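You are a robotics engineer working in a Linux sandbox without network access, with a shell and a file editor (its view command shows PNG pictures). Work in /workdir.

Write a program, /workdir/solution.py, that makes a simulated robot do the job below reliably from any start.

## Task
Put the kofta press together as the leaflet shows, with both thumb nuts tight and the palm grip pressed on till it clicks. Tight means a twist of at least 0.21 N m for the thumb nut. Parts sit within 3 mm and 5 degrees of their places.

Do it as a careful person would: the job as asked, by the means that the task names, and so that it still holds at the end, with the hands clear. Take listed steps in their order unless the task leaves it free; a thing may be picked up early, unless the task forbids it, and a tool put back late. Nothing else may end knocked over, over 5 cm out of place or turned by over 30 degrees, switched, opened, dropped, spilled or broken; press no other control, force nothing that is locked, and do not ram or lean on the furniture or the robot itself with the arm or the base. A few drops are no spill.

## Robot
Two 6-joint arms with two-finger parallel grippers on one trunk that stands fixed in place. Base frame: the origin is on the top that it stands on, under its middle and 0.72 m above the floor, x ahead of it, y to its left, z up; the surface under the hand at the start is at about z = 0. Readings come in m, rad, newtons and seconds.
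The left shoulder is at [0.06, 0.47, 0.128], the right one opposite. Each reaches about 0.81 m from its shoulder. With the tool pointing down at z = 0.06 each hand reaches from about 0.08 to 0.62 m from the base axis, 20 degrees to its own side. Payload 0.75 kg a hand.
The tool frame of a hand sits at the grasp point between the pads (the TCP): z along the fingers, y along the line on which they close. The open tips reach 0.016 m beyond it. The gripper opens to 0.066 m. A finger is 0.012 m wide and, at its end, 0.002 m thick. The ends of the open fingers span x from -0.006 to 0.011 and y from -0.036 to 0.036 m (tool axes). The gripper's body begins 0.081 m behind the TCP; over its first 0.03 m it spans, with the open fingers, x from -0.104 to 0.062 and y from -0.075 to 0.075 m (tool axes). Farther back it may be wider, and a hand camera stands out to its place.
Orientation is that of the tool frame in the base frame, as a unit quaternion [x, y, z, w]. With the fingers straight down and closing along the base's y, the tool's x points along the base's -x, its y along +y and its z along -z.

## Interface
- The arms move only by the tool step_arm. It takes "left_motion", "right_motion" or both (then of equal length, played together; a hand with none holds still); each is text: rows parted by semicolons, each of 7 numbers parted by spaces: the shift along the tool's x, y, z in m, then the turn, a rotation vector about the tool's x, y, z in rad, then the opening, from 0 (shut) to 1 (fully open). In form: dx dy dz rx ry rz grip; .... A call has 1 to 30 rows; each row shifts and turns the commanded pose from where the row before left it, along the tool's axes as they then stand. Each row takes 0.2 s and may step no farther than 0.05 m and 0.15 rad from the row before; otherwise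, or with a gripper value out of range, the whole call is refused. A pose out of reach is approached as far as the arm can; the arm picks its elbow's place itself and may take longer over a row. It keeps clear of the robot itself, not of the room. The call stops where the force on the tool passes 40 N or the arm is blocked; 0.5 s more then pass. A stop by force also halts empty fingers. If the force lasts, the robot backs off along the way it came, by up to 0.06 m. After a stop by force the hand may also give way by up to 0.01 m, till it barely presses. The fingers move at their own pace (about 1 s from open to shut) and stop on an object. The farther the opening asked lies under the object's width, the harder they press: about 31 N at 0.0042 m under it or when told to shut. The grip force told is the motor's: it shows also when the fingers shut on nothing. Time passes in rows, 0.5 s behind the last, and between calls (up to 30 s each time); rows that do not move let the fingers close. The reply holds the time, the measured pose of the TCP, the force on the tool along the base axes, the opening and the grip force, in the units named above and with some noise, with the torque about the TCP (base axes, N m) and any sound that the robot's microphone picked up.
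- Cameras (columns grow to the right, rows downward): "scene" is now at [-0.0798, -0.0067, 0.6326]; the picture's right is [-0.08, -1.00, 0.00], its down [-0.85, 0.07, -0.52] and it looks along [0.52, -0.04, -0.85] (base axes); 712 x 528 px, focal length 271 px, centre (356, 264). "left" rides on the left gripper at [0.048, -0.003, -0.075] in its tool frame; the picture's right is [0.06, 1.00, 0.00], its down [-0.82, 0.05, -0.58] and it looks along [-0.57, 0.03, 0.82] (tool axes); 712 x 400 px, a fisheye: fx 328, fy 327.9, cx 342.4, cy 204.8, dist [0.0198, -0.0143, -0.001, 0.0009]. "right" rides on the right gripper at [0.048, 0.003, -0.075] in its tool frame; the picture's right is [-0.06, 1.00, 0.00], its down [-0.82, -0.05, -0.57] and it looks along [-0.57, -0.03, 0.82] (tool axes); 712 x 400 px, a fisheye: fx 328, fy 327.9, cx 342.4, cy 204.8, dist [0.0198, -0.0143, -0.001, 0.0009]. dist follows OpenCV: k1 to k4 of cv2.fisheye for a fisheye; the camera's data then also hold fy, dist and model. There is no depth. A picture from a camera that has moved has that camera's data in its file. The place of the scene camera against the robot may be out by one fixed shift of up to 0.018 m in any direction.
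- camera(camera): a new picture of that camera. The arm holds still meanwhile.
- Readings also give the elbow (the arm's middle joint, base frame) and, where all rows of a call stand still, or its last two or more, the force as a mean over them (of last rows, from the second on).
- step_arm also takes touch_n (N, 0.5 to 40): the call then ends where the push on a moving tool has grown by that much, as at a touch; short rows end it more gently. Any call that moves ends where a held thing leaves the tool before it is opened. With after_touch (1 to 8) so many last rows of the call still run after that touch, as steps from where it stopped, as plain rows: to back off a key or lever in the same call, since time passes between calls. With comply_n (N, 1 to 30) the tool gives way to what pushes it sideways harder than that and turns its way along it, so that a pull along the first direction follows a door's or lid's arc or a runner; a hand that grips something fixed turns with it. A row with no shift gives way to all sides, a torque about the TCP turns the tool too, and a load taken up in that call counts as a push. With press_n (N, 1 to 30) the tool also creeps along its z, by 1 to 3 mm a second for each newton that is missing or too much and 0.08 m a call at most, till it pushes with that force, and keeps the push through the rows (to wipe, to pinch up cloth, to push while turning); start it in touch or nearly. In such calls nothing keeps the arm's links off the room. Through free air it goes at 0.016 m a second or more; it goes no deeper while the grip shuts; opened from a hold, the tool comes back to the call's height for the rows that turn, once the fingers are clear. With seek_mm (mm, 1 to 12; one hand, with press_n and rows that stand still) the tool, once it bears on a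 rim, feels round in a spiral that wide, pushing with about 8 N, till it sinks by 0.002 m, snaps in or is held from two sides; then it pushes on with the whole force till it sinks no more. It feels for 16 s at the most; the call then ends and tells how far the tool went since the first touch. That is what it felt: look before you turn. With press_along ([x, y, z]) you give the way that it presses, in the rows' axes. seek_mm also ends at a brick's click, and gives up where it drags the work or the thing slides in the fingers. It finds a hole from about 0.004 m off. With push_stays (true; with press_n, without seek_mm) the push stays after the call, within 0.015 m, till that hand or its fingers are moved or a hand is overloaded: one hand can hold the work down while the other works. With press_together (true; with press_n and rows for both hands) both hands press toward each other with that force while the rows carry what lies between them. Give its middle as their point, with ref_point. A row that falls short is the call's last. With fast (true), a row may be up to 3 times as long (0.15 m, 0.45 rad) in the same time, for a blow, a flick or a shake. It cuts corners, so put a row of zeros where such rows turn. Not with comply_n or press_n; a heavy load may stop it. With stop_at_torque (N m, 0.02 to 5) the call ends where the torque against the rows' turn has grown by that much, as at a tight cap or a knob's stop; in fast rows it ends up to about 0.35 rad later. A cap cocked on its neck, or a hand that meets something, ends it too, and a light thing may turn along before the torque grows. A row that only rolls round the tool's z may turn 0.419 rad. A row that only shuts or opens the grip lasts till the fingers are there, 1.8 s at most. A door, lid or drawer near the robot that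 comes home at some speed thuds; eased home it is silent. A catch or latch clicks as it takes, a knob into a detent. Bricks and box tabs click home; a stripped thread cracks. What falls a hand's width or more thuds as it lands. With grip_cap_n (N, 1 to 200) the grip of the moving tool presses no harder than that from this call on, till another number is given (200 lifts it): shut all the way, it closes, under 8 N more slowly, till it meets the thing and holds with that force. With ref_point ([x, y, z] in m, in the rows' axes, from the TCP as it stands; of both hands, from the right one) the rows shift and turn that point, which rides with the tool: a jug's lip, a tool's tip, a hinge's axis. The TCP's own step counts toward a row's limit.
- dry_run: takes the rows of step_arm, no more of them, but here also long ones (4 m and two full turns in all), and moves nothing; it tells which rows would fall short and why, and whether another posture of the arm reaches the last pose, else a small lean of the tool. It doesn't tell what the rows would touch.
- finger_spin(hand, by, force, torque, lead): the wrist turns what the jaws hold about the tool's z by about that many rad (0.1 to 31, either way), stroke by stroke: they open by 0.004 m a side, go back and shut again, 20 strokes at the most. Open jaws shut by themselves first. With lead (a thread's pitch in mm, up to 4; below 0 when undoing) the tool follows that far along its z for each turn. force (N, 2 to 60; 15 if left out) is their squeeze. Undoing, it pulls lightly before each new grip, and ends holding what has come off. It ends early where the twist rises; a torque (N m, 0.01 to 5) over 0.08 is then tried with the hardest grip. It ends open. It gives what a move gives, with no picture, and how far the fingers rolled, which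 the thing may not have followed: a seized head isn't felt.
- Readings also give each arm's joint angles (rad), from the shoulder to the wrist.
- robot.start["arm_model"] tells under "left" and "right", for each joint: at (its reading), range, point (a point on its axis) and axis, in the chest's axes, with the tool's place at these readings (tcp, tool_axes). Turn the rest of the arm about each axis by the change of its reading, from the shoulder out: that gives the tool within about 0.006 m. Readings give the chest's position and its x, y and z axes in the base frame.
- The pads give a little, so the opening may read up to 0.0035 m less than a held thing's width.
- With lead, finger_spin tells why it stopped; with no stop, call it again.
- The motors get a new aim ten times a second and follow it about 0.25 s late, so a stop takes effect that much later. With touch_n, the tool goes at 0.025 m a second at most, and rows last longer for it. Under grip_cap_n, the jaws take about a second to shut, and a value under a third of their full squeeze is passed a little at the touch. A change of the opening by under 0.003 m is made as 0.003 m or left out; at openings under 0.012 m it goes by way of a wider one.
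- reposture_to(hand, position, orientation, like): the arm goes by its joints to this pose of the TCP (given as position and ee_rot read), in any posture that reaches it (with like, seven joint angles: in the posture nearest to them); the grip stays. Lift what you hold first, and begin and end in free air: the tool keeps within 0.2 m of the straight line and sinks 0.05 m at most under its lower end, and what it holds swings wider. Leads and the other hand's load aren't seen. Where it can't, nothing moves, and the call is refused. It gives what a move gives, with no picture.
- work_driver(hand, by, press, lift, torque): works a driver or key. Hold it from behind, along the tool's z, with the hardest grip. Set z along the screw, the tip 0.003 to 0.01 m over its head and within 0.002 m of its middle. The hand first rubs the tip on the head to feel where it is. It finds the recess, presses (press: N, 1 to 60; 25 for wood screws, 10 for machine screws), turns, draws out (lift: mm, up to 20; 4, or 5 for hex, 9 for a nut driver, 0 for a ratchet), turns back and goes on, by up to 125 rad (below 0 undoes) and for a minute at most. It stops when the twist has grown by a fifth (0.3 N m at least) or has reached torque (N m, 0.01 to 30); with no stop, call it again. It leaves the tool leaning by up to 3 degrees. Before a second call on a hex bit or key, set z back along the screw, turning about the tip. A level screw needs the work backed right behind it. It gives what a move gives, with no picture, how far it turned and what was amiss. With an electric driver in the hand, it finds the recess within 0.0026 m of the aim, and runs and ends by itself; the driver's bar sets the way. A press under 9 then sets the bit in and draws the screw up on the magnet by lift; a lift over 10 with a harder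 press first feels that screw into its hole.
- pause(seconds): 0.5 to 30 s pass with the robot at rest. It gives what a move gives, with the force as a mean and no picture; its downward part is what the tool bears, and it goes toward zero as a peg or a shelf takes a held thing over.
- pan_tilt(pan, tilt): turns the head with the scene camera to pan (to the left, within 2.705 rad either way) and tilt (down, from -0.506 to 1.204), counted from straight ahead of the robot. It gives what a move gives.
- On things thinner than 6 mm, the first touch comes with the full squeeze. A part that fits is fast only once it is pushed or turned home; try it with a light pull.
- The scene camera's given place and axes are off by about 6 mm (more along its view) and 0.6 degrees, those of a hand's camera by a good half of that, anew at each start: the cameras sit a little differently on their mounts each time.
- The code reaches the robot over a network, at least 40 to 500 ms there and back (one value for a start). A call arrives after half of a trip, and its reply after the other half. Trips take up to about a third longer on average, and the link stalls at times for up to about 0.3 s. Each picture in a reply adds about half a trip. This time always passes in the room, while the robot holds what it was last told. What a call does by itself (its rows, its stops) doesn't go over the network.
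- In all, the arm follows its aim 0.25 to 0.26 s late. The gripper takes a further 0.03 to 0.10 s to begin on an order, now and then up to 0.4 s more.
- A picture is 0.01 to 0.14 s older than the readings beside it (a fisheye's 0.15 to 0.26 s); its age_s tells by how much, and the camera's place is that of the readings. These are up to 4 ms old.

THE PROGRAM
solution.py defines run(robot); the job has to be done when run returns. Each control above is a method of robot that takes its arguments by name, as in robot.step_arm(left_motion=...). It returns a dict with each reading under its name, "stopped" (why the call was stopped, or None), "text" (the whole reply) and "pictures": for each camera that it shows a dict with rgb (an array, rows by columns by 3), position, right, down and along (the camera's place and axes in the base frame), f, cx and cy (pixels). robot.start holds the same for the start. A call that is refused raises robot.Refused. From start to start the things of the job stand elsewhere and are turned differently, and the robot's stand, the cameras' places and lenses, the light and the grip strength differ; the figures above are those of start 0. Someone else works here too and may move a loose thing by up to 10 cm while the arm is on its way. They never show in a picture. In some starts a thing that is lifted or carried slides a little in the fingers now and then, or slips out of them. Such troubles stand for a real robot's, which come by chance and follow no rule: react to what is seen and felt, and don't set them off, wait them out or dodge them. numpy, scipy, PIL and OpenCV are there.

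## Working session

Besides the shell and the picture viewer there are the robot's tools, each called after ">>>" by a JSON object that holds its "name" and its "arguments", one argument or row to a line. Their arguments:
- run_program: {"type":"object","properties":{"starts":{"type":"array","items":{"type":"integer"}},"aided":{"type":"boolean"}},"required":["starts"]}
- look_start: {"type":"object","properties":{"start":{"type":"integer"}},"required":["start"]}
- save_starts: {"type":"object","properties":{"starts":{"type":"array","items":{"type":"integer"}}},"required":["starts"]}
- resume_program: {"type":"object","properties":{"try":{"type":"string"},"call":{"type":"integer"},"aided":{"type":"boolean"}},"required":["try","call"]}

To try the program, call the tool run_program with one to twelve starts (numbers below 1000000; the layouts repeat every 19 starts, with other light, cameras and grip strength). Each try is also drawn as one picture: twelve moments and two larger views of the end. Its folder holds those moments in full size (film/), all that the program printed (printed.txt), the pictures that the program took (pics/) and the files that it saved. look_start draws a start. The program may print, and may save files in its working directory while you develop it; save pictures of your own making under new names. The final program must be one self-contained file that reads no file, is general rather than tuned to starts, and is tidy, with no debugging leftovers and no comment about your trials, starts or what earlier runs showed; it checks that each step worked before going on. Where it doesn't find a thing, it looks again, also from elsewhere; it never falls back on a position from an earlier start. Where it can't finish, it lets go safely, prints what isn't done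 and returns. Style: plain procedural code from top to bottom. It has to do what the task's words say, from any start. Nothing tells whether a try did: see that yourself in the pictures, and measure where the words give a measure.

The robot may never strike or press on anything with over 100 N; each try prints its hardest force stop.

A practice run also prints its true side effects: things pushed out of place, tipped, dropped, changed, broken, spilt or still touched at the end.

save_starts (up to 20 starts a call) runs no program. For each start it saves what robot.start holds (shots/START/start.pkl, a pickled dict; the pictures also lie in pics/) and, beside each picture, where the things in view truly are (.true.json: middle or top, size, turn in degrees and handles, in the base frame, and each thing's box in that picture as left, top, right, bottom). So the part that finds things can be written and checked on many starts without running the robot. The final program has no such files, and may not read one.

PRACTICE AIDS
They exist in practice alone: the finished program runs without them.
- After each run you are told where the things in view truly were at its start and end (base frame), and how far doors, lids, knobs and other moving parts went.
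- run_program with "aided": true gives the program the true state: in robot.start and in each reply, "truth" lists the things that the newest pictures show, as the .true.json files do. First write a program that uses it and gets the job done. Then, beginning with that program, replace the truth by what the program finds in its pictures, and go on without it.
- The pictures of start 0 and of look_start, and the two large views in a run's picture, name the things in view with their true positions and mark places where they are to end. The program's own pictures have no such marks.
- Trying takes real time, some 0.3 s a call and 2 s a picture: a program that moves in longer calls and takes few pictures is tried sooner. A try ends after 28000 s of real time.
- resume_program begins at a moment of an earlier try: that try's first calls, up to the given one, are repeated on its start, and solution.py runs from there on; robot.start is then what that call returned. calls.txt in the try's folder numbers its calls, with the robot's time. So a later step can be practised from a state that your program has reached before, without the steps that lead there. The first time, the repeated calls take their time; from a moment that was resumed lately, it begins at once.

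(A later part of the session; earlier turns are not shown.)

```bash
cd /workdir; cat src/c_estimate.py src/d_vision.py
```

```text
# ---------------------------------------------------------------- the arms

UPPER_ARM = np.array([0.05955, 0.0, 0.3])
FOREARM, HAND, FULL_OPENING = 0.3, 0.2, 0.0661
JOINT_RANGE = np.array([[-3.05, 3.05], [-1.81, 1.22], [0.035, 3.1], [-3.05, 3.05], [-1.83, 2.19], [-3.05, 3.05]])


def shoulder(hand):
    return np.array([0.06, 0.47 * SIDE[hand], 0.128])


def links(hand, q):
    """The poses of the elbow, the wrist and the tool at the joint angles q."""
    s = -SIDE[hand]
    elbow = shift(*shoulder(hand)) @ turn("z", s * q[0]) @ turn("y", q[1]) @ shift(*UPPER_ARM)
    wrist = elbow @ turn("y", q[2] - np.pi / 2) @ shift(FOREARM) @ turn("x", s * q[3])
    return elbow, wrist, wrist @ turn("y", q[4]) @ turn("x", s * q[5]) @ shift(HAND) @ turn("y", np.pi / 2)


def joints(hand, T):
    """The joint angles that give the tool pose T, or that stretch the arm toward it."""
    wrist = T[:3, 3] - HAND * T[:3, 2] - shoulder(hand)
    upper = np.linalg.norm(UPPER_ARM)
    d = min(max(np.linalg.norm(wrist), 0.02), upper + FOREARM - 1e-9)
    yaw = np.arctan2(wrist[1], wrist[0])
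    rise = np.arctan2(wrist[2], np.hypot(*wrist[:2])) + np.arccos((upper ** 2 + d ** 2 - FOREARM ** 2) / (2 * upper * d))
    pitch = np.pi - np.arccos((upper ** 2 + FOREARM ** 2 - d ** 2) / (2 * upper * FOREARM)) - rise
    q1 = np.arctan2(UPPER_ARM[2], UPPER_ARM[0]) - rise
    M = (turn("z", yaw) @ turn("y", pitch)).T @ T @ turn("y", -np.pi / 2)
    s = -SIDE[hand]
    return np.array([s * yaw, q1, pitch - q1 + np.pi / 2, s * np.arctan2(M[1, 0], -M[2, 0]),
                     np.arccos(np.clip(M[0, 0], -1, 1)), s * np.arctan2(M[0, 1], M[0, 2])])


def nominal_mount(hand):
    s = SIDE[hand]
    along = unit(np.array([-0.5735, 0.0345 * s, 0.8185]))
    down = unit(np.cross(along, [0.06 * s, 0.998, 0]))
    T = shift(0.048, -0.003 * s, -0.0745)
    T[:3, :3] = np.stack([np.cross(down, along), down, along], 1)
    return T


# ---------------------------------------------------------------- the estimate

ARM_SPREAD = np.r_[[0.025, 0.015, 0.015, 0.05, 0.05, 0.07], [6 * MM] * 3, 0.006, 0.006, 0.01, 0.01]
MOUNT_SPREAD = np.r_[[3 * MM] * 3, [0.25 * DEG] * 3]
WOBBLE_SPREAD = np.r_[[0.8 * MM] * 3, [0.15 * DEG] * 3]


def new_unknown(name, spread):
    """Starts the named errors afresh at zero, with the given spread."""
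    if name not in W.slot:
        W.slot[name] = np.arange(len(spread)) + len(W.x)
        W.x, W.P = np.pad(W.x, (0, len(spread))), np.pad(W.P, (0, len(spread)))
    i = W.slot[name]
    W.x[i], W.P[i], W.P[:, i] = 0, 0, 0
    W.P[i, i] = np.square(spread)


def loosen(name, spread):
    i = W.slot[name]
    W.P[i, i] += np.square(spread)


def true_tool(hand, q, x):
    """Where the tool truly is while the motors read q: offsets in the joints, sag, and a local wobble."""
    e = x[W.slot[hand]]
    elbow, wrist, tool = links(hand, q)
    outward = elbow[:3, 1][[1, 0]] * [1, -1]
    levers = [(tool[:2, 3] - point[:2]) @ outward / 0.4 for point in (shoulder(hand), elbow[:3, 3])]
    droop = np.cross(tool[:3, 2], -UP)
    sag = np.r_[0, levers, droop @ wrist[:3, 0], droop @ wrist[:3, 1], 0] * np.r_[0, e[9:], 0]
    wobble = x[W.slot[hand + " wobble"]]
    return moved(links(hand, q + e[:6] + sag)[2], e[6:9] + wobble[:3], wobble[3:])


def tool_pose(hand):
    return true_tool(hand, joints(hand, W.arm[hand].read), W.x)


def as_read(hand, T):
    """The pose that the motors have to read for the tool to be truly at T."""
    guess = T
    for _ in range(4):
        q = joints(hand, guess)
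        true = true_tool(hand, q, W.x)
        guess = moved(links(hand, q)[2], T[:3, 3] - true[:3, 3], rotation_between(true, T))
    return guess


def put(name, T, spread, holder=None, pivot=0.0):
    """Notes that a thing is at T: in the base frame, in a hand, or on another thing.

    Its spread counts at the height pivot on its axis.
    """
    W.things[name] = SimpleNamespace(kind=name.split()[0], anchor=T, holder=holder)
    new_unknown(name, np.zeros(6))
    lever = np.eye(6)
    lever[:3, 3:] = np.cross(np.eye(3), -pivot * T[:3, 2]).T
    W.P[np.ix_(W.slot[name], W.slot[name])] = lever @ np.diag(np.square(spread)) @ lever.T


def spread_of(across, height, tip, spin):
    """A spread of poses, from millimetres and degrees."""
    return np.array([across * MM, across * MM, height * MM, tip * DEG, tip * DEG, spin * DEG])


def local_pose(name, x):
    error = x[W.slot[name]]
    return moved(W.things[name].anchor, error[:3], error[3:6])


def pose_of(name, x=None):
    x = W.x if x is None else x
    holder = W.things[name].holder
    if holder in SIDE:
        return true_tool(holder, joints(holder, W.arm[holder].read), x) @ local_pose(name, x)
    return pose_of(holder, x) @ local_pose(name, x) if holder else local_pose(name, x)


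def unknowns_of(name):
    """The names of all errors that bear on the pose of a thing, a hand or a camera."""
    if name in SIDE:
        return [name, name + " wobble", name + " mount"]
    holder = W.things[name].holder if name in W.things else None
    return [name] + (unknowns_of(holder) if holder else [])


# ---------------------------------------------------------------- pictures

FINGER_EDGES = np.array([[(-21.24, 5.58, -40), (-0.93, -0.05, 16)], [(-0.93, -0.05, 16), (8.91, -0.05, 16)],
                         [(8.91, 2.2, 16), (18.23, 21.53, -30)]]) * MM


def picture(camera):
    return make_view(camera, W.robot.camera(camera=camera)["pictures"][camera])


def make_view(camera, shot):
    reported = np.eye(4)
    reported[:3] = np.stack([shot[key] for key in ("right", "down", "along", "position")], 1)
    image = cv2.GaussianBlur(shot["rgb"].astype(np.float32), (0, 0), 0.7)
    gain = 100 / (cv2.GaussianBlur(image.mean(2), (0, 0), 5)[..., None] + 30)
    view = SimpleNamespace(
        camera=camera, reported=reported, image=image, dist=shot.get("dist"),
        focal=np.array([shot["f"], shot.get("fy", shot["f"])]), centre=np.array([shot["cx"], shot["cy"]]),
        slopes=[cv2.Sobel(image, cv2.CV_32F, *way, scale=1 / 8) * gain for way in ((1, 0), (0, 1))])
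    lit = cv2.morphologyEx((image.max(2) > 8).astype(np.uint8), cv2.MORPH_CLOSE, np.ones((25, 25)))
    view.lit = view.free = cv2.erode(lit, np.ones((9, 9)), borderValue=0)
    if camera in SIDE:
        arm, read = W.arm[camera], reported @ inverse(nominal_mount(camera))
        arm.bias += 0.3 * (arm.read[:3, 3] - read[:3, 3]).clip(-2 * MM, 2 * MM)
        arm.read = read
        mask_fingers(view)
    return view


def mount_pose(hand, x):
    error = x[W.slot[hand + " mount"]]
    return moved(nominal_mount(hand), error[:3], error[3:])


def eye_pose(view, x):
    if view.camera == "scene":
        error = x[W.slot["scene"]]
        return moved(view.reported, error[:3], error[3:])
    return true_tool(view.camera, joints(view.camera, W.arm[view.camera].read), x) @ mount_pose(view.camera, x)


def bend(view, angle):
    return 1 + sum(k * angle ** (2 * i + 2) for i, k in enumerate(view.dist))


def project(view, points):
    """The pixels of points that are given in the camera's frame."""
    if view.dist is None:
        scale = 1 / np.maximum(points[..., 2], 0.01)
    else:
        off_axis = np.hypot(points[..., 0], points[..., 1]) + 1e-12
        angle = np.minimum(np.arctan2(off_axis, points[..., 2]), 1.5)
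        scale = angle * bend(view, angle) / off_axis
    return points[..., :2] * scale[..., None] * view.focal + view.centre


def look_up(layer, pixels):
    """The values of a picture's layer at pixels, 0 outside it."""
    u, v = np.moveaxis(np.rint(pixels).astype(int), -1, 0)
    return layer[v.clip(0, layer.shape[0] - 1), u.clip(0, layer.shape[1] - 1)] * (
        (u >= 0) & (v >= 0) & (u < layer.shape[1]) & (v < layer.shape[0]))


def finger_edges(hand, side):
    return (FINGER_EDGES + [0, W.arm[hand].opening / 2, 0]) * [1, side, 1]


def mask_fingers(view):
    cover = np.zeros_like(view.lit)
    to_eye = inverse(mount_pose(view.camera, W.x))
    for side in (-1, 1):
        edges = finger_edges(view.camera, side)
        edges[0, 0] += 0.35 * (edges[0, 0] - edges[0, 1])
        outline = project(view, apply(to_eye, np.vstack([np.linspace(a, b, 8) for a, b in edges])))
        far = view.centre[0] + 500 * side
        outline = np.vstack([outline, (far, outline[-1, 1] - 40), (far, 600), (outline[0, 0], 600)])
        cv2.fillPoly(cover, [np.rint(outline).astype(np.int32)], 1)
    view.free = view.lit & ~cv2.dilate(cover, np.ones((9, 9)))


def hidden(eye, points, things):
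    """Which of the points are hidden from the eye by the things (pose, pieces)."""
    out = np.zeros(len(points), bool)
    rays = unit(points - eye)
    for T, pieces in things:
        to_thing = inverse(T)
        for piece in pieces:
            centre = apply(T, piece.centre) - eye
            near = ~out & (centre @ centre - (rays @ centre) ** 2 < piece.half @ piece.half)
            if near.any():
                out[near] = piece_hides(piece, apply(to_thing, eye), apply(to_thing, points[near]))
    return out


def solids(without=()):
    """The poses and pieces of all things but the named ones."""
    return [(pose_of(name), SHAPES[thing.kind]) for name, thing in W.things.items() if name not in without]


def thing_edges(view, kind, T, others=()):
    """The edges of a thing at T that the camera sees, as piece_edges gives them."""
    E = eye_pose(view, W.x)
    eye = apply(inverse(T), E[:3, 3])
    parts = [piece_edges(piece, eye, min(4 * MM, 4 * np.linalg.norm(eye - piece.centre) / view.focal[0]))
             for piece in SHAPES[kind]]
    edges = [np.concatenate(column) for column in zip(*parts)]
    seen = look_up(view.free, project(view, apply(inverse(E) @ T, edges[0]))) > 0
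    for piece in SHAPES[kind]:
        seen[seen] = ~piece_hides(piece, eye, edges[0][seen])
    seen[seen] = ~hidden(E[:3, 3], apply(T, edges[0][seen]), others)
    return [column[seen] for column in edges]


def project_edges(view, M, edges):
    """Pixels, outward normals and pixel shifts per shift and turn, of the edges of a thing at M before the camera."""
    points = apply(M, edges[0])
    pixels = project(view, points)
    slope = np.stack([project(view, points + 1e-6 * axis) - pixels for axis in np.eye(3)], -1) / 1e-6
    tangent, outward = (np.einsum("nij,nj->ni", slope, edges[i] @ M[:3, :3].T) for i in (1, 2))
    normals = unit(tangent[:, ::-1] * [1, -1])
    normals[(normals * outward).sum(1) < 0] *= -1
    return pixels, normals, np.concatenate([slope, np.cross((points - M[:3, 3])[:, None], slope)], -1)


def edge_strength(gx, gy, normal, colour):
    """How much the colour changes across a line rather than along it: in the given way, or in any."""
    across, along = gx * normal[..., :1] + gy * normal[..., 1:], gy * normal[..., :1] - gx * normal[..., 1:]
    plain = np.sqrt((across ** 2).sum(-1)) - np.sqrt((along ** 2).sum(-1))
    return np.where(colour.any(-1), (across * colour).sum(-1) - np.abs((along * colour).sum(-1)), plain).clip(0)


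def saturate(strength):
    return strength ** 2 / (strength ** 2 + 16)


def match_edges(view, pixels, normals, colours, reach):
    """For each edge point the way along its normal to the likeliest edge in the picture, and a weight."""
    steps = np.arange(-2.5 * np.max(reach) - 1, 2.5 * np.max(reach) + 1.1, 0.5)
    spots = (pixels[:, None] + steps[:, None] * normals[:, None]).astype(np.float32)
    gx, gy = (cv2.remap(layer, spots, None, cv2.INTER_CUBIC) for layer in view.slopes)
    strength = edge_strength(gx, gy, normals[:, None], colours[:, None])
    before, here, after = strength[:, :-2], strength[:, 1:-1], strength[:, 2:]
    offset = steps[1:-1] + 0.25 * (after - before) / np.maximum(2 * here - before - after, 1e-6)
    weight = saturate(here) * (here > before) * (here >= after)
    nearness = np.exp(-0.5 * (steps[1:-1] / np.reshape(reach, (-1, 1))) ** 2)
    best = np.arange(len(pixels)), (weight * here ** 0.3 * nearness).argmax(1)
    return np.where(weight[best] > 0, offset[best], 0), weight[best]


def coarse_search(view, M, edges, spread):
    """The shift and turn of M, within the covariance spread, that lays the most edges on those of the picture."""
    edges = [column[::1 + len(column) // 160] for column in edges]
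    pixels, normals, slope = project_edges(view, M, edges)
    values, vectors = np.linalg.eigh(spread)
    root = vectors * np.sqrt(values.clip(0))
    _, effect, modes = np.linalg.svd(np.einsum("ni,nij->nj", normals, slope) @ root, full_matrices=False)
    effect, modes = effect[:3] / np.sqrt(len(pixels)), modes[:3] @ root.T
    step = max(1.0, effect[0] / 6)
    grid = np.array(list(itertools.product(*(
        np.arange(-int(3.5 * e / step), int(3.5 * e / step) + 1) * step / max(e, 1e-9) for e in effect))))
    grid = grid[(grid ** 2).sum(1) < 13]
    bins = np.rint(np.arctan2(normals[:, 1], normals[:, 0]) / (np.pi / 8)) % np.where(edges[4].any(1), 16, 8)
    keys, groups = np.unique(np.c_[bins, edges[4]], axis=0, return_inverse=True)
    score = np.zeros(len(grid))
    for k, key in enumerate(keys):
        chosen = groups.ravel() == k
        spots = pixels[chosen, None] + np.einsum("nij,gj->ngi", slope[chosen], grid @ modes)
        low = (spots.min((0, 1)).astype(int) - 6).clip(0, np.array(view.lit.shape[::-1]) - 2)
        high = np.maximum(spots.max((0, 1)).astype(int) + 7, low + 2)
        gx, gy = (layer[low[1]:high[1], low[0]:high[0]] for layer in view.slopes)
        normal = np.array([np.cos(key[0] * np.pi / 8), np.sin(key[0] * np.pi / 8)])
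        layer = saturate(0.6 * edge_strength(gx, gy, normal, key[1:]))
        score += edges[5][chosen] @ look_up(cv2.dilate(layer, np.ones((2 * int(step / 1.5) + 1,) * 2)), spots - low)
    return grid[np.argmax(score / edges[5].sum() - 0.008 * (grid ** 2).sum(1))] @ modes, step


def linearise(relative, x, index):
    """A pose that depends on the unknowns, and how it shifts and turns with them."""
    M, slope = relative(x), np.zeros((6, len(x)))
    for i in index:
        nudged = x.copy()
        nudged[i] += 1e-6
        N = relative(nudged)
        spin = N[:3, :3] @ M[:3, :3].T
        slope[:, i] = np.r_[N[:3, 3] - M[:3, 3], spin[2, 1], spin[0, 2], spin[1, 0]] / 1e-6
    return M, slope


def fit(view, unknowns, relative, find_edges, need):
    """Sharpens the estimate by laying edges on the picture, if the share need of them is found there.

    relative(x) is the pose before the camera of what has the edges. Returns the share found, None if out of sight.
    """
    index = np.unique(np.concatenate([W.slot[name] for name in unknowns]))
    prior, edges = W.x, find_edges()
    if len(edges[0]) < 20:
        return None
    M, G = linearise(relative, prior, index)
    spread = G @ W.P @ G.T + 1e-14 * np.eye(6)
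    jump, step = coarse_search(view, M, edges, spread)
    W.x, share = prior + W.P @ G.T @ np.linalg.solve(spread, jump), 0.0
    left = np.zeros((6, 6))
    for least in ([3 * step, 2 * step, 1.5 + step / 2] if step > 1.2 else []) + [2.5, 1.8, 1.2]:
        M, G = linearise(relative, W.x, index)
        edges = find_edges()
        if len(edges[0]) < 20:
            share = 0.0
            break
        pixels, normals, slope = project_edges(view, M, edges)
        J = np.c_[np.einsum("ni,nij->nj", normals, slope), edges[3]]  # the last unknown swells the outline
        reach = np.sqrt(least ** 2 + (4 * (J[:, :6] @ left * J[:, :6]).sum(1)).clip(0, 16))
        offset, weight = match_edges(view, pixels, normals, edges[4], reach)
        start, miss = G @ (W.x - prior), offset
        for _ in range(3):
            trust = edges[5] * weight / (1 + (miss / (0.6 * reach)) ** 2) ** 2 / max(1, edges[5].sum() / 30) / 0.5 ** 2
            H, b = J.T @ (J * trust[:, None]), J.T @ (trust * offset)
            swell = H[6] / (H[6, 6] + 1 / 0.3 ** 2)
            swelling = b[6] / (H[6, 6] + 1 / 0.3 ** 2)
            H, b = (H - np.outer(H[6], swell))[:6, :6], (b - swell * b[6])[:6]
            gain = W.P @ G.T @ inverse(np.eye(6) + H @ G @ W.P @ G.T)
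            W.x = prior + gain @ (b + H @ start)
            change = G @ (W.x - prior) - start
            miss = offset - J @ np.r_[change, swelling - swell[:6] @ change]
        left = spread - G @ gain @ H @ spread
        share = np.average(weight * (np.abs(miss) < 1.3), weights=edges[5])
    if share < need:
        W.x = prior
    else:
        W.P = W.P - gain @ H @ G @ W.P
        W.P = (W.P + W.P.T) / 2
    return share


def fit_thing(view, name, need=0.45):
    others = solids([name])
    return fit(view, unknowns_of(view.camera) + unknowns_of(name),
               lambda x: inverse(eye_pose(view, x)) @ pose_of(name, x),
               lambda: thing_edges(view, W.things[name].kind, pose_of(name), others), need)


def best_fit(view, name, guesses, need=0.45):
    """Fits a thing from each guess and keeps the best fit, if it is good enough. Returns its share of edges found.

    A guess is a handicap, and the arguments of put or else a spread that is added to that of the present estimate.
    """
    before = W.x, W.P, W.things, W.slot
    best = -np.inf, 0.0, before
    for handicap, guess in guesses:
        if best[0] < 0.85 - handicap:
            W.x, W.P, W.things, W.slot = (part.copy() for part in before)
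            if isinstance(guess, tuple):
                put(name, *guess)
            else:
                loosen(name, guess)
            share = fit_thing(view, name, need) or 0.0
            if share >= need and share - handicap > best[0]:
                best = share - handicap, share, (W.x, W.P, W.things, W.slot)
    W.x, W.P, W.things, W.slot = best[2]
    return best[1]


def fit_near_things(view):
    """Fits those things that are large in the picture."""
    eye = eye_pose(view, W.x)[:3, 3]
    sizes = {name: SHAPES[thing.kind][0].half.max() / np.linalg.norm(pose_of(name)[:3, 3] - eye)
             for name, thing in W.things.items() if name not in ("base", "leaflet")}
    for name in sorted(sizes, key=sizes.get, reverse=True):
        if sizes[name] > 0.06:
            fit_thing(view, name, 0.62)


def fit_fingers(view):
    """Measures how the camera sits on the hand."""
    hand, parts = view.camera, []
    for side in (-1, 1):
        for (a, b), count, out in zip(finger_edges(hand, side), (40, 8, 40), ((0, -1, 0), (0, -1, 0), (1, 0, 0))):
            for share in np.linspace(0.15, 0.85, count):
                parts.append((a + share * (b - a), unit(b - a), np.multiply(out, [1, side, 1]), True, (0, 1, 0), 1.0))
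    edges = [np.array(column) for column in zip(*parts)]
    share = fit(view, [hand + " mount"], lambda x: inverse(mount_pose(hand, x)), lambda: edges, 0.7)
    mask_fingers(view)
    return share >= 0.7
```

```bash
cd /workdir; cat src/e_motion.py src/f_paths.py src/g_search.py
```

```text
# ---------------------------------------------------------------- moving

FRICTION = np.array([2.5, 10.5, 5, 2, 2.5, 2.5]) / 1000  # how far each joint trails its aim, in rad


def begin(robot):
    W.robot, W.x, W.P, W.slot, W.things, W.arm = robot, np.zeros(0), np.zeros((0, 0)), {}, {}, {}
    new_unknown("scene", np.r_[[12 * MM] * 3, [0.7 * DEG] * 3])
    for hand in SIDE:
        new_unknown(hand, ARM_SPREAD)
        new_unknown(hand + " wobble", WOBBLE_SPREAD)
        new_unknown(hand + " mount", MOUNT_SPREAD)
        W.arm[hand] = SimpleNamespace(read=None, bias=np.zeros(3), trim=np.zeros(6), grip=FULL_OPENING, held=None)
    note(robot.start)
    for hand, arm in W.arm.items():
        arm.aim, arm.goal = arm.read, joints(hand, arm.read)


def note(reply):
    """Takes in the readings of a reply. An arm's wobble is forgotten bit by bit as it moves."""
    for hand, arm in W.arm.items():
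        read = shift(*(reply[hand + "_position"] - arm.bias))
        read[:3, :3] = Rotation.from_quat(reply[hand + "_ee_rot"]).as_matrix()
        if arm.read is not None:
            way = np.linalg.norm(read[:3, 3] - arm.read[:3, 3]) + 0.15 * np.linalg.norm(rotation_between(arm.read, read))
            keep, i = np.exp(-way / 0.25), W.slot[hand + " wobble"]
            W.x[i] *= keep
            W.P[i] *= keep
            W.P[:, i] *= keep
            loosen(hand + " wobble", WOBBLE_SPREAD * np.sqrt(1 - keep ** 2))
        arm.read, arm.opening = read, reply[hand + "_grip_width"]
        arm.force, arm.squeeze = np.array(reply[hand + "_force"]), reply[hand + "_grasp_force"]
    W.reply = reply
    return reply


def send(hand, aims, pace=0.035, swing=0.13, rest=1, **options):
    """Leads the aim of a hand through the given poses, then lets it rest. Returns why it was stopped, or None."""
    arm, poses = W.arm[hand], []
    for start, aim in zip([arm.aim] + aims, aims):
        spin = rotation_between(start, aim)
        way = max(np.linalg.norm(aim[:3, 3] - start[:3, 3]) / pace, np.linalg.norm(spin) / swing)
        count = max(1, int(np.ceil(way)))
        poses += [blend(start, aim, (k + 1) / count) for k in range(count)]
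    poses += (poses[-1:] or [arm.aim]) * rest
    for first in range(0, len(poses), 30):
        rows = []
        for pose in poses[first:first + 30]:
            step = inverse(arm.aim) @ pose
            row = [*step[:3, 3], *rotation_between(np.eye(4), step), min(1.0, arm.grip / FULL_OPENING)]
            rows.append(" ".join(f"{value:.6f}" for value in row))
            arm.aim = pose
        reply = note(W.robot.step_arm(**{hand + "_motion": "; ".join(rows)}, **options))
        if reply["stopped"]:
            arm.aim, arm.goal = arm.read, joints(hand, arm.read)
            return reply["stopped"]
    return None


def set_grip(hand, opening, **options):
    W.arm[hand].grip = opening
    return send(hand, [], rest=2, **options)


def roll(hand, angle, swing=0.35, **options):
    """Rolls the tool about its own axis, clockwise as the wrist sees it."""
    return send(hand, [W.arm[hand].aim @ turn("z", angle * k / 3) for k in (1, 2, 3)], swing=swing, **options)


def miss_of(hand, goal):
    """The shift and turn that the tool lacks to be at goal."""
    T = tool_pose(hand)
    return np.r_[goal[:3, 3] - T[:3, 3], rotation_between(T, goal)]


def steer(hand, goal, pace=0.01, learn=0.45, **options):
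    """Moves the tool straight to a true pose and returns the miss.

    Each joint is aimed past its goal by its friction, and by a trim that is learnt from the misses in free air.
    """
    arm = W.arm[hand]
    start, end = arm.goal if not learn else joints(hand, arm.read), joints(hand, as_read(hand, goal))
    lead = arm.trim + FRICTION * np.clip((end - start) / 0.002, -1, 1)
    first = blend(links(hand, start + lead)[2], links(hand, end + lead)[2], 0.1)
    is_long = np.linalg.norm(first[:3, 3] - links(hand, end + lead)[2][:3, 3]) > pace
    stopped = send(hand, [first] * int(is_long) + [links(hand, end + lead)[2]], pace, **options)
    if stopped:
        raise Trouble(f"the {hand} arm was stopped: {stopped}")
    arm.goal = end
    arm.trim = (arm.trim + learn * (end - joints(hand, arm.read)).clip(-0.012, 0.012)).clip(-0.03, 0.03)
    return miss_of(hand, goal)


def relax(hand):
    """Aims the arm at where it is, so that it presses on nothing."""
    arm = W.arm[hand]
    arm.goal = joints(hand, arm.read)
    send(hand, [links(hand, arm.goal + arm.trim)[2]], rest=0)


# ---------------------------------------------------------------- keeping clear

# Balls (x, y, z, radius) that fill a finger, y counted from its pad, and the rest of the hand.
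FINGER_BALLS = np.array([(x, y, z, r) for xs, y, z, r in (
    ((0.5, 7.5), 1, 14.5, 1.5), ((-1, 4, 8), 2.7, 8, 2.7), ((-3, 8.5), 5, 0, 4), ((-5, 2, 9), 7.5, -9, 5.5),
    ((-7, 9), 10.5, -19, 7.5), ((-9, 10), 13.5, -31, 9.5), ((-13, 13), 18, -45, 13), ((-13, 13), 22, -62, 16))
    for x in xs]) * MM
BODY_BALLS = np.array(
    [(x, y, -94, 15) for x in (-10, 10) for y in range(-62, 63, 20)] + [(48, 0, -78, 19), (38, 0, -100, 18)]
    + [(-82, 0, -117, 30), (-50, 0, -125, 22), (-15, 0, -120, 32), (-8, 0, -160, 34), (0, 0, -200, 36)]) * MM
HEAD_PIECES = [tube(55, 0, 0, 25, x=10), tube(30, 0, 0, 700), block(110, 110, 560, 700, x=-70)]
FOOT_PIECES = [tube(115, 0, 0, 30), tube(80, 0, 0, 160)]


def reachable(hand, T, slack=0.0):
    """The joint angles for T if the arm works well there, else None."""
    q = joints(hand, T)
    if (q < JOINT_RANGE[:, 0] + 0.1).any() or (q > JOINT_RANGE[:, 1] - 0.1).any():
        return None
    return q if 0.5 + slack < q[2] < 2.7 and q[4] > 0.25 else None


def part_balls(kind):
    balls = []
    for piece in SHAPES[kind]:
        r = max(piece.half.min(), 5 * MM)
        if piece.profile is None:
            xs, ys = (np.linspace(r - h, h - r, int(h / r) + 1) for h in piece.half[:2])
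            spots = np.array(list(itertools.product(xs, ys)))
        else:
            r = min(r, 8 * MM)
            angles = np.arange(10 if piece.half[0] > 1.5 * r else 1) * np.pi / 5
            spots = np.c_[np.cos(angles), np.sin(angles)] * (piece.half[0] - r) * (len(angles) > 1)
        reach = max(0.0, piece.half[2] - r)
        for z in np.linspace(-reach, reach, int(reach / r) + 2):
            balls += [(*(piece.centre + (x, y, z)), r) for x, y in spots]
    return np.array(balls)


def carried(balls, T):
    return np.c_[apply(T, balls[:, :3]), balls[:, 3]]


def hand_balls(opening, load=None):
    """The balls that fill the hand, and the part that it holds (load: its name), in the tool frame."""
    finger = FINGER_BALLS + [0, opening / 2, 0, 0]
    parts = [carried(part_balls(W.things[load].kind), local_pose(load, W.x))] if load else []
    return np.vstack([finger, finger * [1, -1, 1, 1], BODY_BALLS] + parts)


def arm_balls(hand, q, balls):
    elbow, wrist, tool = links(hand, q)
    forearm = np.c_[np.linspace(elbow[:3, 3], wrist[:3, 3], 7), np.full(7, 0.038)]
    return np.vstack([carried(balls, tool), forearm])


def obstacles(without=()):
    """The poses and kinds of all things that are not in a hand."""
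    return [(pose_of(name), thing.kind) for name, thing in W.things.items()
            if name not in without and thing.holder not in SIDE]


def gaps(balls, things):
    """How far each ball is from the nearest of the things (a tenth of a metre at most)."""
    out = np.full(balls.shape[:-1], 0.1)
    for T, kind in things:
        local = apply(inverse(T), balls[..., :3])
        for piece in SHAPES[kind]:
            near = ((local - piece.centre) ** 2).sum(-1) < (np.linalg.norm(piece.half) + 0.08) ** 2
            if near.any():
                out[near] = np.minimum(out[near], piece_distance(piece, local[near]) - balls[..., 3][near])
    return out


def fixed_gaps(balls):
    """How far each ball is from the head's pole and the arms' feet."""
    feet = [piece_distance(piece, balls[..., :3] - shoulder(hand) * [1, 1, 0]) for hand in SIDE for piece in FOOT_PIECES]
    return np.min(feet + [piece_distance(piece, balls[..., :3]) for piece in HEAD_PIECES], 0) - balls[..., 3]


def room(hand, qs, balls, things):
    """The free room round the arm at each of the joint angles qs."""
    balls = np.array([arm_balls(hand, q, balls) for q in qs])
    above_table = balls[..., 2] - balls[..., 3]
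    return np.min([gaps(balls, things), fixed_gaps(balls) - 0.01, above_table + 0.005], 0).min(1)


def other_hand(hand):
    return "left" if hand == "right" else "right"


def outward(hand, point):
    """The direction, seen from above, from a shoulder to a point."""
    return np.arctan2(point[1] - shoulder(hand)[1], point[0] - shoulder(hand)[0])


def joint_path(stops):
    path = []
    for a, b in zip(stops, stops[1:]):
        count = int(np.abs((b - a) * [0.55, 0.55, 0.5, 0.25, 0.25, 0.2]).max() / 0.02) + 1
        path += list(np.linspace(a, b, count + 1)[1:])
    return path


def follow(hand, path):
    """Leads an arm through true postures, and learns its trim from how it ends."""
    arm = W.arm[hand]
    qs = [joints(hand, arm.read)] + [joints(hand, as_read(hand, links(hand, q)[2])) for q in path]
    leads = [FRICTION * np.clip((b - a) / 0.002, -1, 1) for a, b in zip(qs, qs[1:])]
    stopped = send(hand, [links(hand, q + lead + arm.trim / 2)[2] for q, lead in zip(qs[1:], leads)], rest=2)
    if stopped:
        raise Trouble(f"the {hand} arm was stopped on its way: {stopped}")
    arm.goal = qs[-1]
    arm.trim = arm.trim / 2 + 0.7 * (arm.goal - joints(hand, arm.read)).clip(-0.015, 0.015)


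def travel(hand, goal):
    """Takes the tool through free air to the true pose goal."""
    arm, things = W.arm[hand], obstacles()
    balls = hand_balls(max(arm.opening, arm.grip), arm.held)
    start, end = joints(hand, tool_pose(hand)), joints(hand, goal)
    ends = [links(hand, q)[2] for q in (start, end)]
    ends_room = room(hand, [start, end], balls, things)

    def raised(T):
        inward = unit((shoulder(hand) - T[:3, 3]) * [1, 1, 0])
        options = (reachable(hand, moved(T, inward * back + UP * up), -0.1)
                   for up in (0.04, 0.09, 0.15, 0.22, 0.3) for back in (0.0, 0.05, 0.12, 0.2))
        return [[]] + [[q] for q in options if q is not None]

    def is_clear(stops, margin):
        path = joint_path(stops)
        spots = np.array([links(hand, q)[2][:3, 3] for q in path])
        needed = np.min([np.minimum(margin, free - 2 * MM + 0.2 * np.linalg.norm(spots - T[:3, 3], axis=1))
                         for T, free in zip(ends, ends_room)], 0)
        return all((room(hand, path[k::3], balls, things) > needed[k::3]).all() for k in range(min(3, len(path))))

    routes = sorted(([start, *a, *b, end] for a in raised(ends[0]) for b in raised(ends[1])),
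                    key=lambda stops: np.abs(np.diff(stops, axis=0)[:, :3]).sum() + 0.1 * len(stops))
    for margin in (0.045, 0.025, 0.012):
        legs = {}
        for stops in routes:
            for a, b in zip(stops, stops[1:]):
                key = a.tobytes() + b.tobytes()
                if key not in legs:
                    legs[key] = is_clear([a, b], margin)
                if not legs[key]:
                    break
            else:
                return follow(hand, joint_path(stops))
    raise Trouble(f"no free way for the {hand} arm")


def park(hand):
    spot = shift(0.27, 0.56 * SIDE[hand], 0.34)
    if np.linalg.norm(tool_pose(hand)[:3, 3] - spot[:3, 3]) > 0.04:
        travel(hand, spot @ pointing(outward(hand, spot[:3, 3]), 10 * DEG))


def looking_at(hand, point, distance, yaw, tilt):
    """The tool pose that shows a point just above the middle of the hand camera's picture."""
    T = pointing(yaw, tilt)
    return moved(T, point - apply(T @ nominal_mount(hand), [0, -0.12 * distance, distance]))


# ---------------------------------------------------------------- finding things

CELL = 2.5 * MM
GROUND = np.stack([*np.mgrid[-0.15:1.1:CELL, -0.85:0.85:CELL], np.zeros((500, 680))], -1)
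COLOURS = {  # the logarithms of red over green, blue over green and brightness, less the table's; and their spreads
    "table": ((-0.02, 0.0, 0.0), (0.06, 0.06, 0.17)), "steel": ((0.0, 0.03, -0.5), (0.07, 0.07, 0.22)),
    "red": ((0.86, 0.16, -0.24), (0.14, 0.07, 0.3)), "wood": ((0.39, -0.09, -0.05), (0.06, 0.06, 0.35)),
    "white": ((0.17, 0.19, 0.36), (0.06, 0.06, 0.25)), "black": ((0.14, 0.21, -0.55), (0.06, 0.06, 0.25)),
    "brass": ((0.42, -0.52, -0.3), (0.13, 0.17, 0.45)), "brown": ((0.52, 0.1, -0.3), (0.09, 0.06, 0.3))}
LOOKS = {  # the colour of each thing, and the tilts at which it can come to rest; the largest things first
    "base": ("red", (0,)), "leaflet": ("white", (20,)), "board": ("wood", (0,)), "rest": ("wood", (0,)),
    "cradle": ("white", (0,)), "yoke": ("red", (0,)), "nozzle": ("brass", (0, 57, 180)),
    "guide": ("black", (0, 90, 180)), "piston": ("white", (0, 99.6)), "cup": ("white", (0, 90, 180)),
    "grip": ("brown", (0, 48, 180)), "nut": ("brass", (0, 90, 180)), "sleeve": ("black", (0, 90)),
    "barrel": ("steel", (0, 90))}
NAMES = [name for kind in LOOKS for name in ((kind, kind + " 2") if kind in ("nut", "sleeve") else (kind,))]
SHIFTED = np.array([4 * MM, 4 * MM, 0, 0, 0, 3 * DEG])
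TIPPED = np.array([5 * MM, 5 * MM, 5 * MM, 6 * DEG, 6 * DEG, 4 * DEG])


def colour_maps(view):
    """For each colour, how likely the camera sees it where it looks at each point of the table's plane."""
    if not hasattr(view, "colours"):
        view.eye = eye_pose(view, W.x)
        local = apply(inverse(view.eye), GROUND)
        pixels = project(view, local).astype(np.float32)
        seen = (look_up(view.free, pixels) > 0) & (local[..., 2] > 0.02)
        logs = np.log(cv2.remap(view.image, pixels, None, cv2.INTER_LINEAR) + 8)
        table = np.median(logs[seen & (np.abs(GROUND[..., 0] - 0.3) < 0.28) & (np.abs(GROUND[..., 1]) < 0.5)], 0)
        tone = (logs - table) @ np.array([[1, 0, 1 / 3], [-1, -1, 1 / 3], [0, 1, 1 / 3]], np.float32)
        odds = {colour: (1 + (((tone - np.float32(mean)) / np.float32(spread)) ** 2).sum(-1) / 4) ** -4
                for colour, (mean, spread) in COLOURS.items()}
        total = sum(odds.values()) + 0.001
        view.colours = {colour: odd / total * seen for colour, odd in odds.items()}
    return view.colours


def shadow(view, kind, T):
    """The patch of the ground that a thing hides, without its thin rods: the first cell, and a mask."""
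    eye, pieces = view.eye[:3, 3], [piece for piece in SHAPES[kind] if piece.half[:2].max() > 6 * MM]
    signs = np.array(list(itertools.product((-1, 1), repeat=3)))
    corners = apply(T, np.vstack([piece.centre + signs * piece.half for piece in pieces]))
    cast = eye + (corners - eye) * eye[2] / (eye[2] - corners[:, 2:]).clip(0.03)
    cells = ((cast - GROUND[0, 0])[:, :2] / CELL).astype(int)
    low = (cells.min(0) - 4).clip(0, np.array(GROUND.shape[:2]) - 2)
    high = np.maximum(cells.max(0) + 5, low + 2)
    patch = GROUND[low[0]:high[0], low[1]:high[1]]
    mask = hidden(eye, patch.reshape(-1, 3) - UP * 2 * MM, [(T, pieces)])
    return low, mask.reshape(patch.shape[:2]).astype(np.uint8)


def resting(kind, tilt, yaw):
    """The pose of a thing that rests at a tilt, its middle over the origin."""
    T = turn("z", yaw) @ turn("y", tilt * DEG)
    if SHAPES[kind][0].profile is None:
        return moved(T, -apply(T, middle_of(kind)) * [1, 1, 0])
    r, z = np.vstack([piece.profile for piece in SHAPES[kind] if piece.profile is not None]).T
    lowest = (z * T[2, 2] - r * np.sin(tilt * DEG)).min() if tilt else 0.0
    return moved(T, -apply(T, middle_of(kind)) * [1, 1, 0] - UP * lowest)


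def middle_of(kind):
    return SHAPES[kind][0].centre


def centre_of(name):
    return apply(pose_of(name), middle_of(W.things[name].kind))


def floors_under(kind, point):
    """The heights of the surfaces that a thing near point may rest on."""
    floors, reach = {0.0}, (0.05 if kind in BARS else 0.02) if kind in GRASPS else -1
    for name, height in (("board", 12 * MM), ("base", 16 * MM), ("rest", 16 * MM)):
        if name in W.things and any(piece_distance(piece, apply(inverse(pose_of(name)), point * [1, 1, 0] + UP * 0.01))
                                    < reach for piece in SHAPES[name]):
            floors.add(height)
    return floors


def lay_on(view, paint, kind, T, reach):
    """Shifts a thing by up to reach cells, to where it covers the most of the paint and least paint lies round it."""
    low, mask = shadow(view, kind, T)
    rim = cv2.dilate(mask, np.ones((7, 7))) - cv2.dilate(mask, np.ones((3, 3)))
    template = (mask / (mask.sum() + 10) - 0.6 * rim / (rim.sum() + 10)).astype(np.float32)
    window = cv2.getRectSubPix(paint, tuple(np.add(mask.shape, 2 * reach)[::-1].tolist()),
                               tuple((low + (np.array(mask.shape) - 1) / 2)[::-1].tolist()))
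    _, score, _, spot = cv2.minMaxLoc(cv2.matchTemplate(window, template, cv2.TM_CCORR))
    way = (np.array(spot[::-1]) - reach) * CELL * (1 - apply(T, middle_of(kind))[2] / view.eye[2, 3])
    return score, moved(T, [*way, 0])


def guesses_for(view, name, within):
    """Poses in which a thing would explain a patch of its colour, each with how well it does, the best first."""
    kind = name.split()[0]
    colour, tilts = LOOKS[kind]
    paint = (colour_maps(view)[colour] * within).astype(np.float32)
    for other, thing in W.things.items():
        if other != name and (LOOKS[thing.kind][0] == colour or kind == "barrel") and thing.holder not in SIDE:
            low, mask = shadow(view, thing.kind, pose_of(other))
            paint[low[0]:low[0] + mask.shape[0], low[1]:low[1] + mask.shape[1]] *= 1 - cv2.dilate(mask, np.ones((5, 5)))
    size = int(SHAPES[kind][0].half.max() / CELL)
    blurred, eye, guesses = cv2.blur(paint, (size + 2,) * 2), view.eye[:3, 3], []
    blurred -= 0.7 * cv2.blur(paint, (5 * size,) * 2)
    for _ in range(2 if size > 30 else 6):
        _, height, _, cell = cv2.minMaxLoc(blurred)
        if height < 0.08:
            break
        cv2.circle(blurred, cell, 2 * size + 4, 0, -1)
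        spot = GROUND[cell[::-1]]
        for tilt in tilts:
            is_round = tilt % 180 == 0 and kind in GRASPS and kind not in BARS
            for floor in floors_under(kind, spot):
                poses = [resting(kind, tilt, yaw) for yaw in ([0.0] if is_round else YAWS)]
                over = spot + (eye - spot) * (floor + apply(poses[0], middle_of(kind))[2]) / eye[2]
                score, T = max((lay_on(view, paint, kind, moved(T, [*over[:2], floor]), size + 6) for T in poses),
                               key=lambda laid: laid[0])
                score, T = max((lay_on(view, paint, kind, moved(T, 0, UP * more * DEG), 4)
                                for more in ([0] if is_round else (-5, 0, 5))), key=lambda laid: laid[0])
                if floor in floors_under(kind, apply(T, middle_of(kind))):
                    guesses.append((score - 0.1 * (tilt != tilts[0]), T))
    return sorted(guesses, key=lambda guess: -guess[0])


def find(view, name, within=True, need=0.55):
    """Looks for a thing in a picture, in all the ways that it can rest. Returns the share of its edges found."""
    guesses = guesses_for(view, name, within)[:10]
    across = 10 if name in ("barrel", "leaflet") else 4
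    return best_fit(view, name, [(0.8 * (guesses[0][0] - score), (T, spread_of(across, 0.3, 0.1, 3)))
                                 for score, T in guesses if score > 0.2], need)
```

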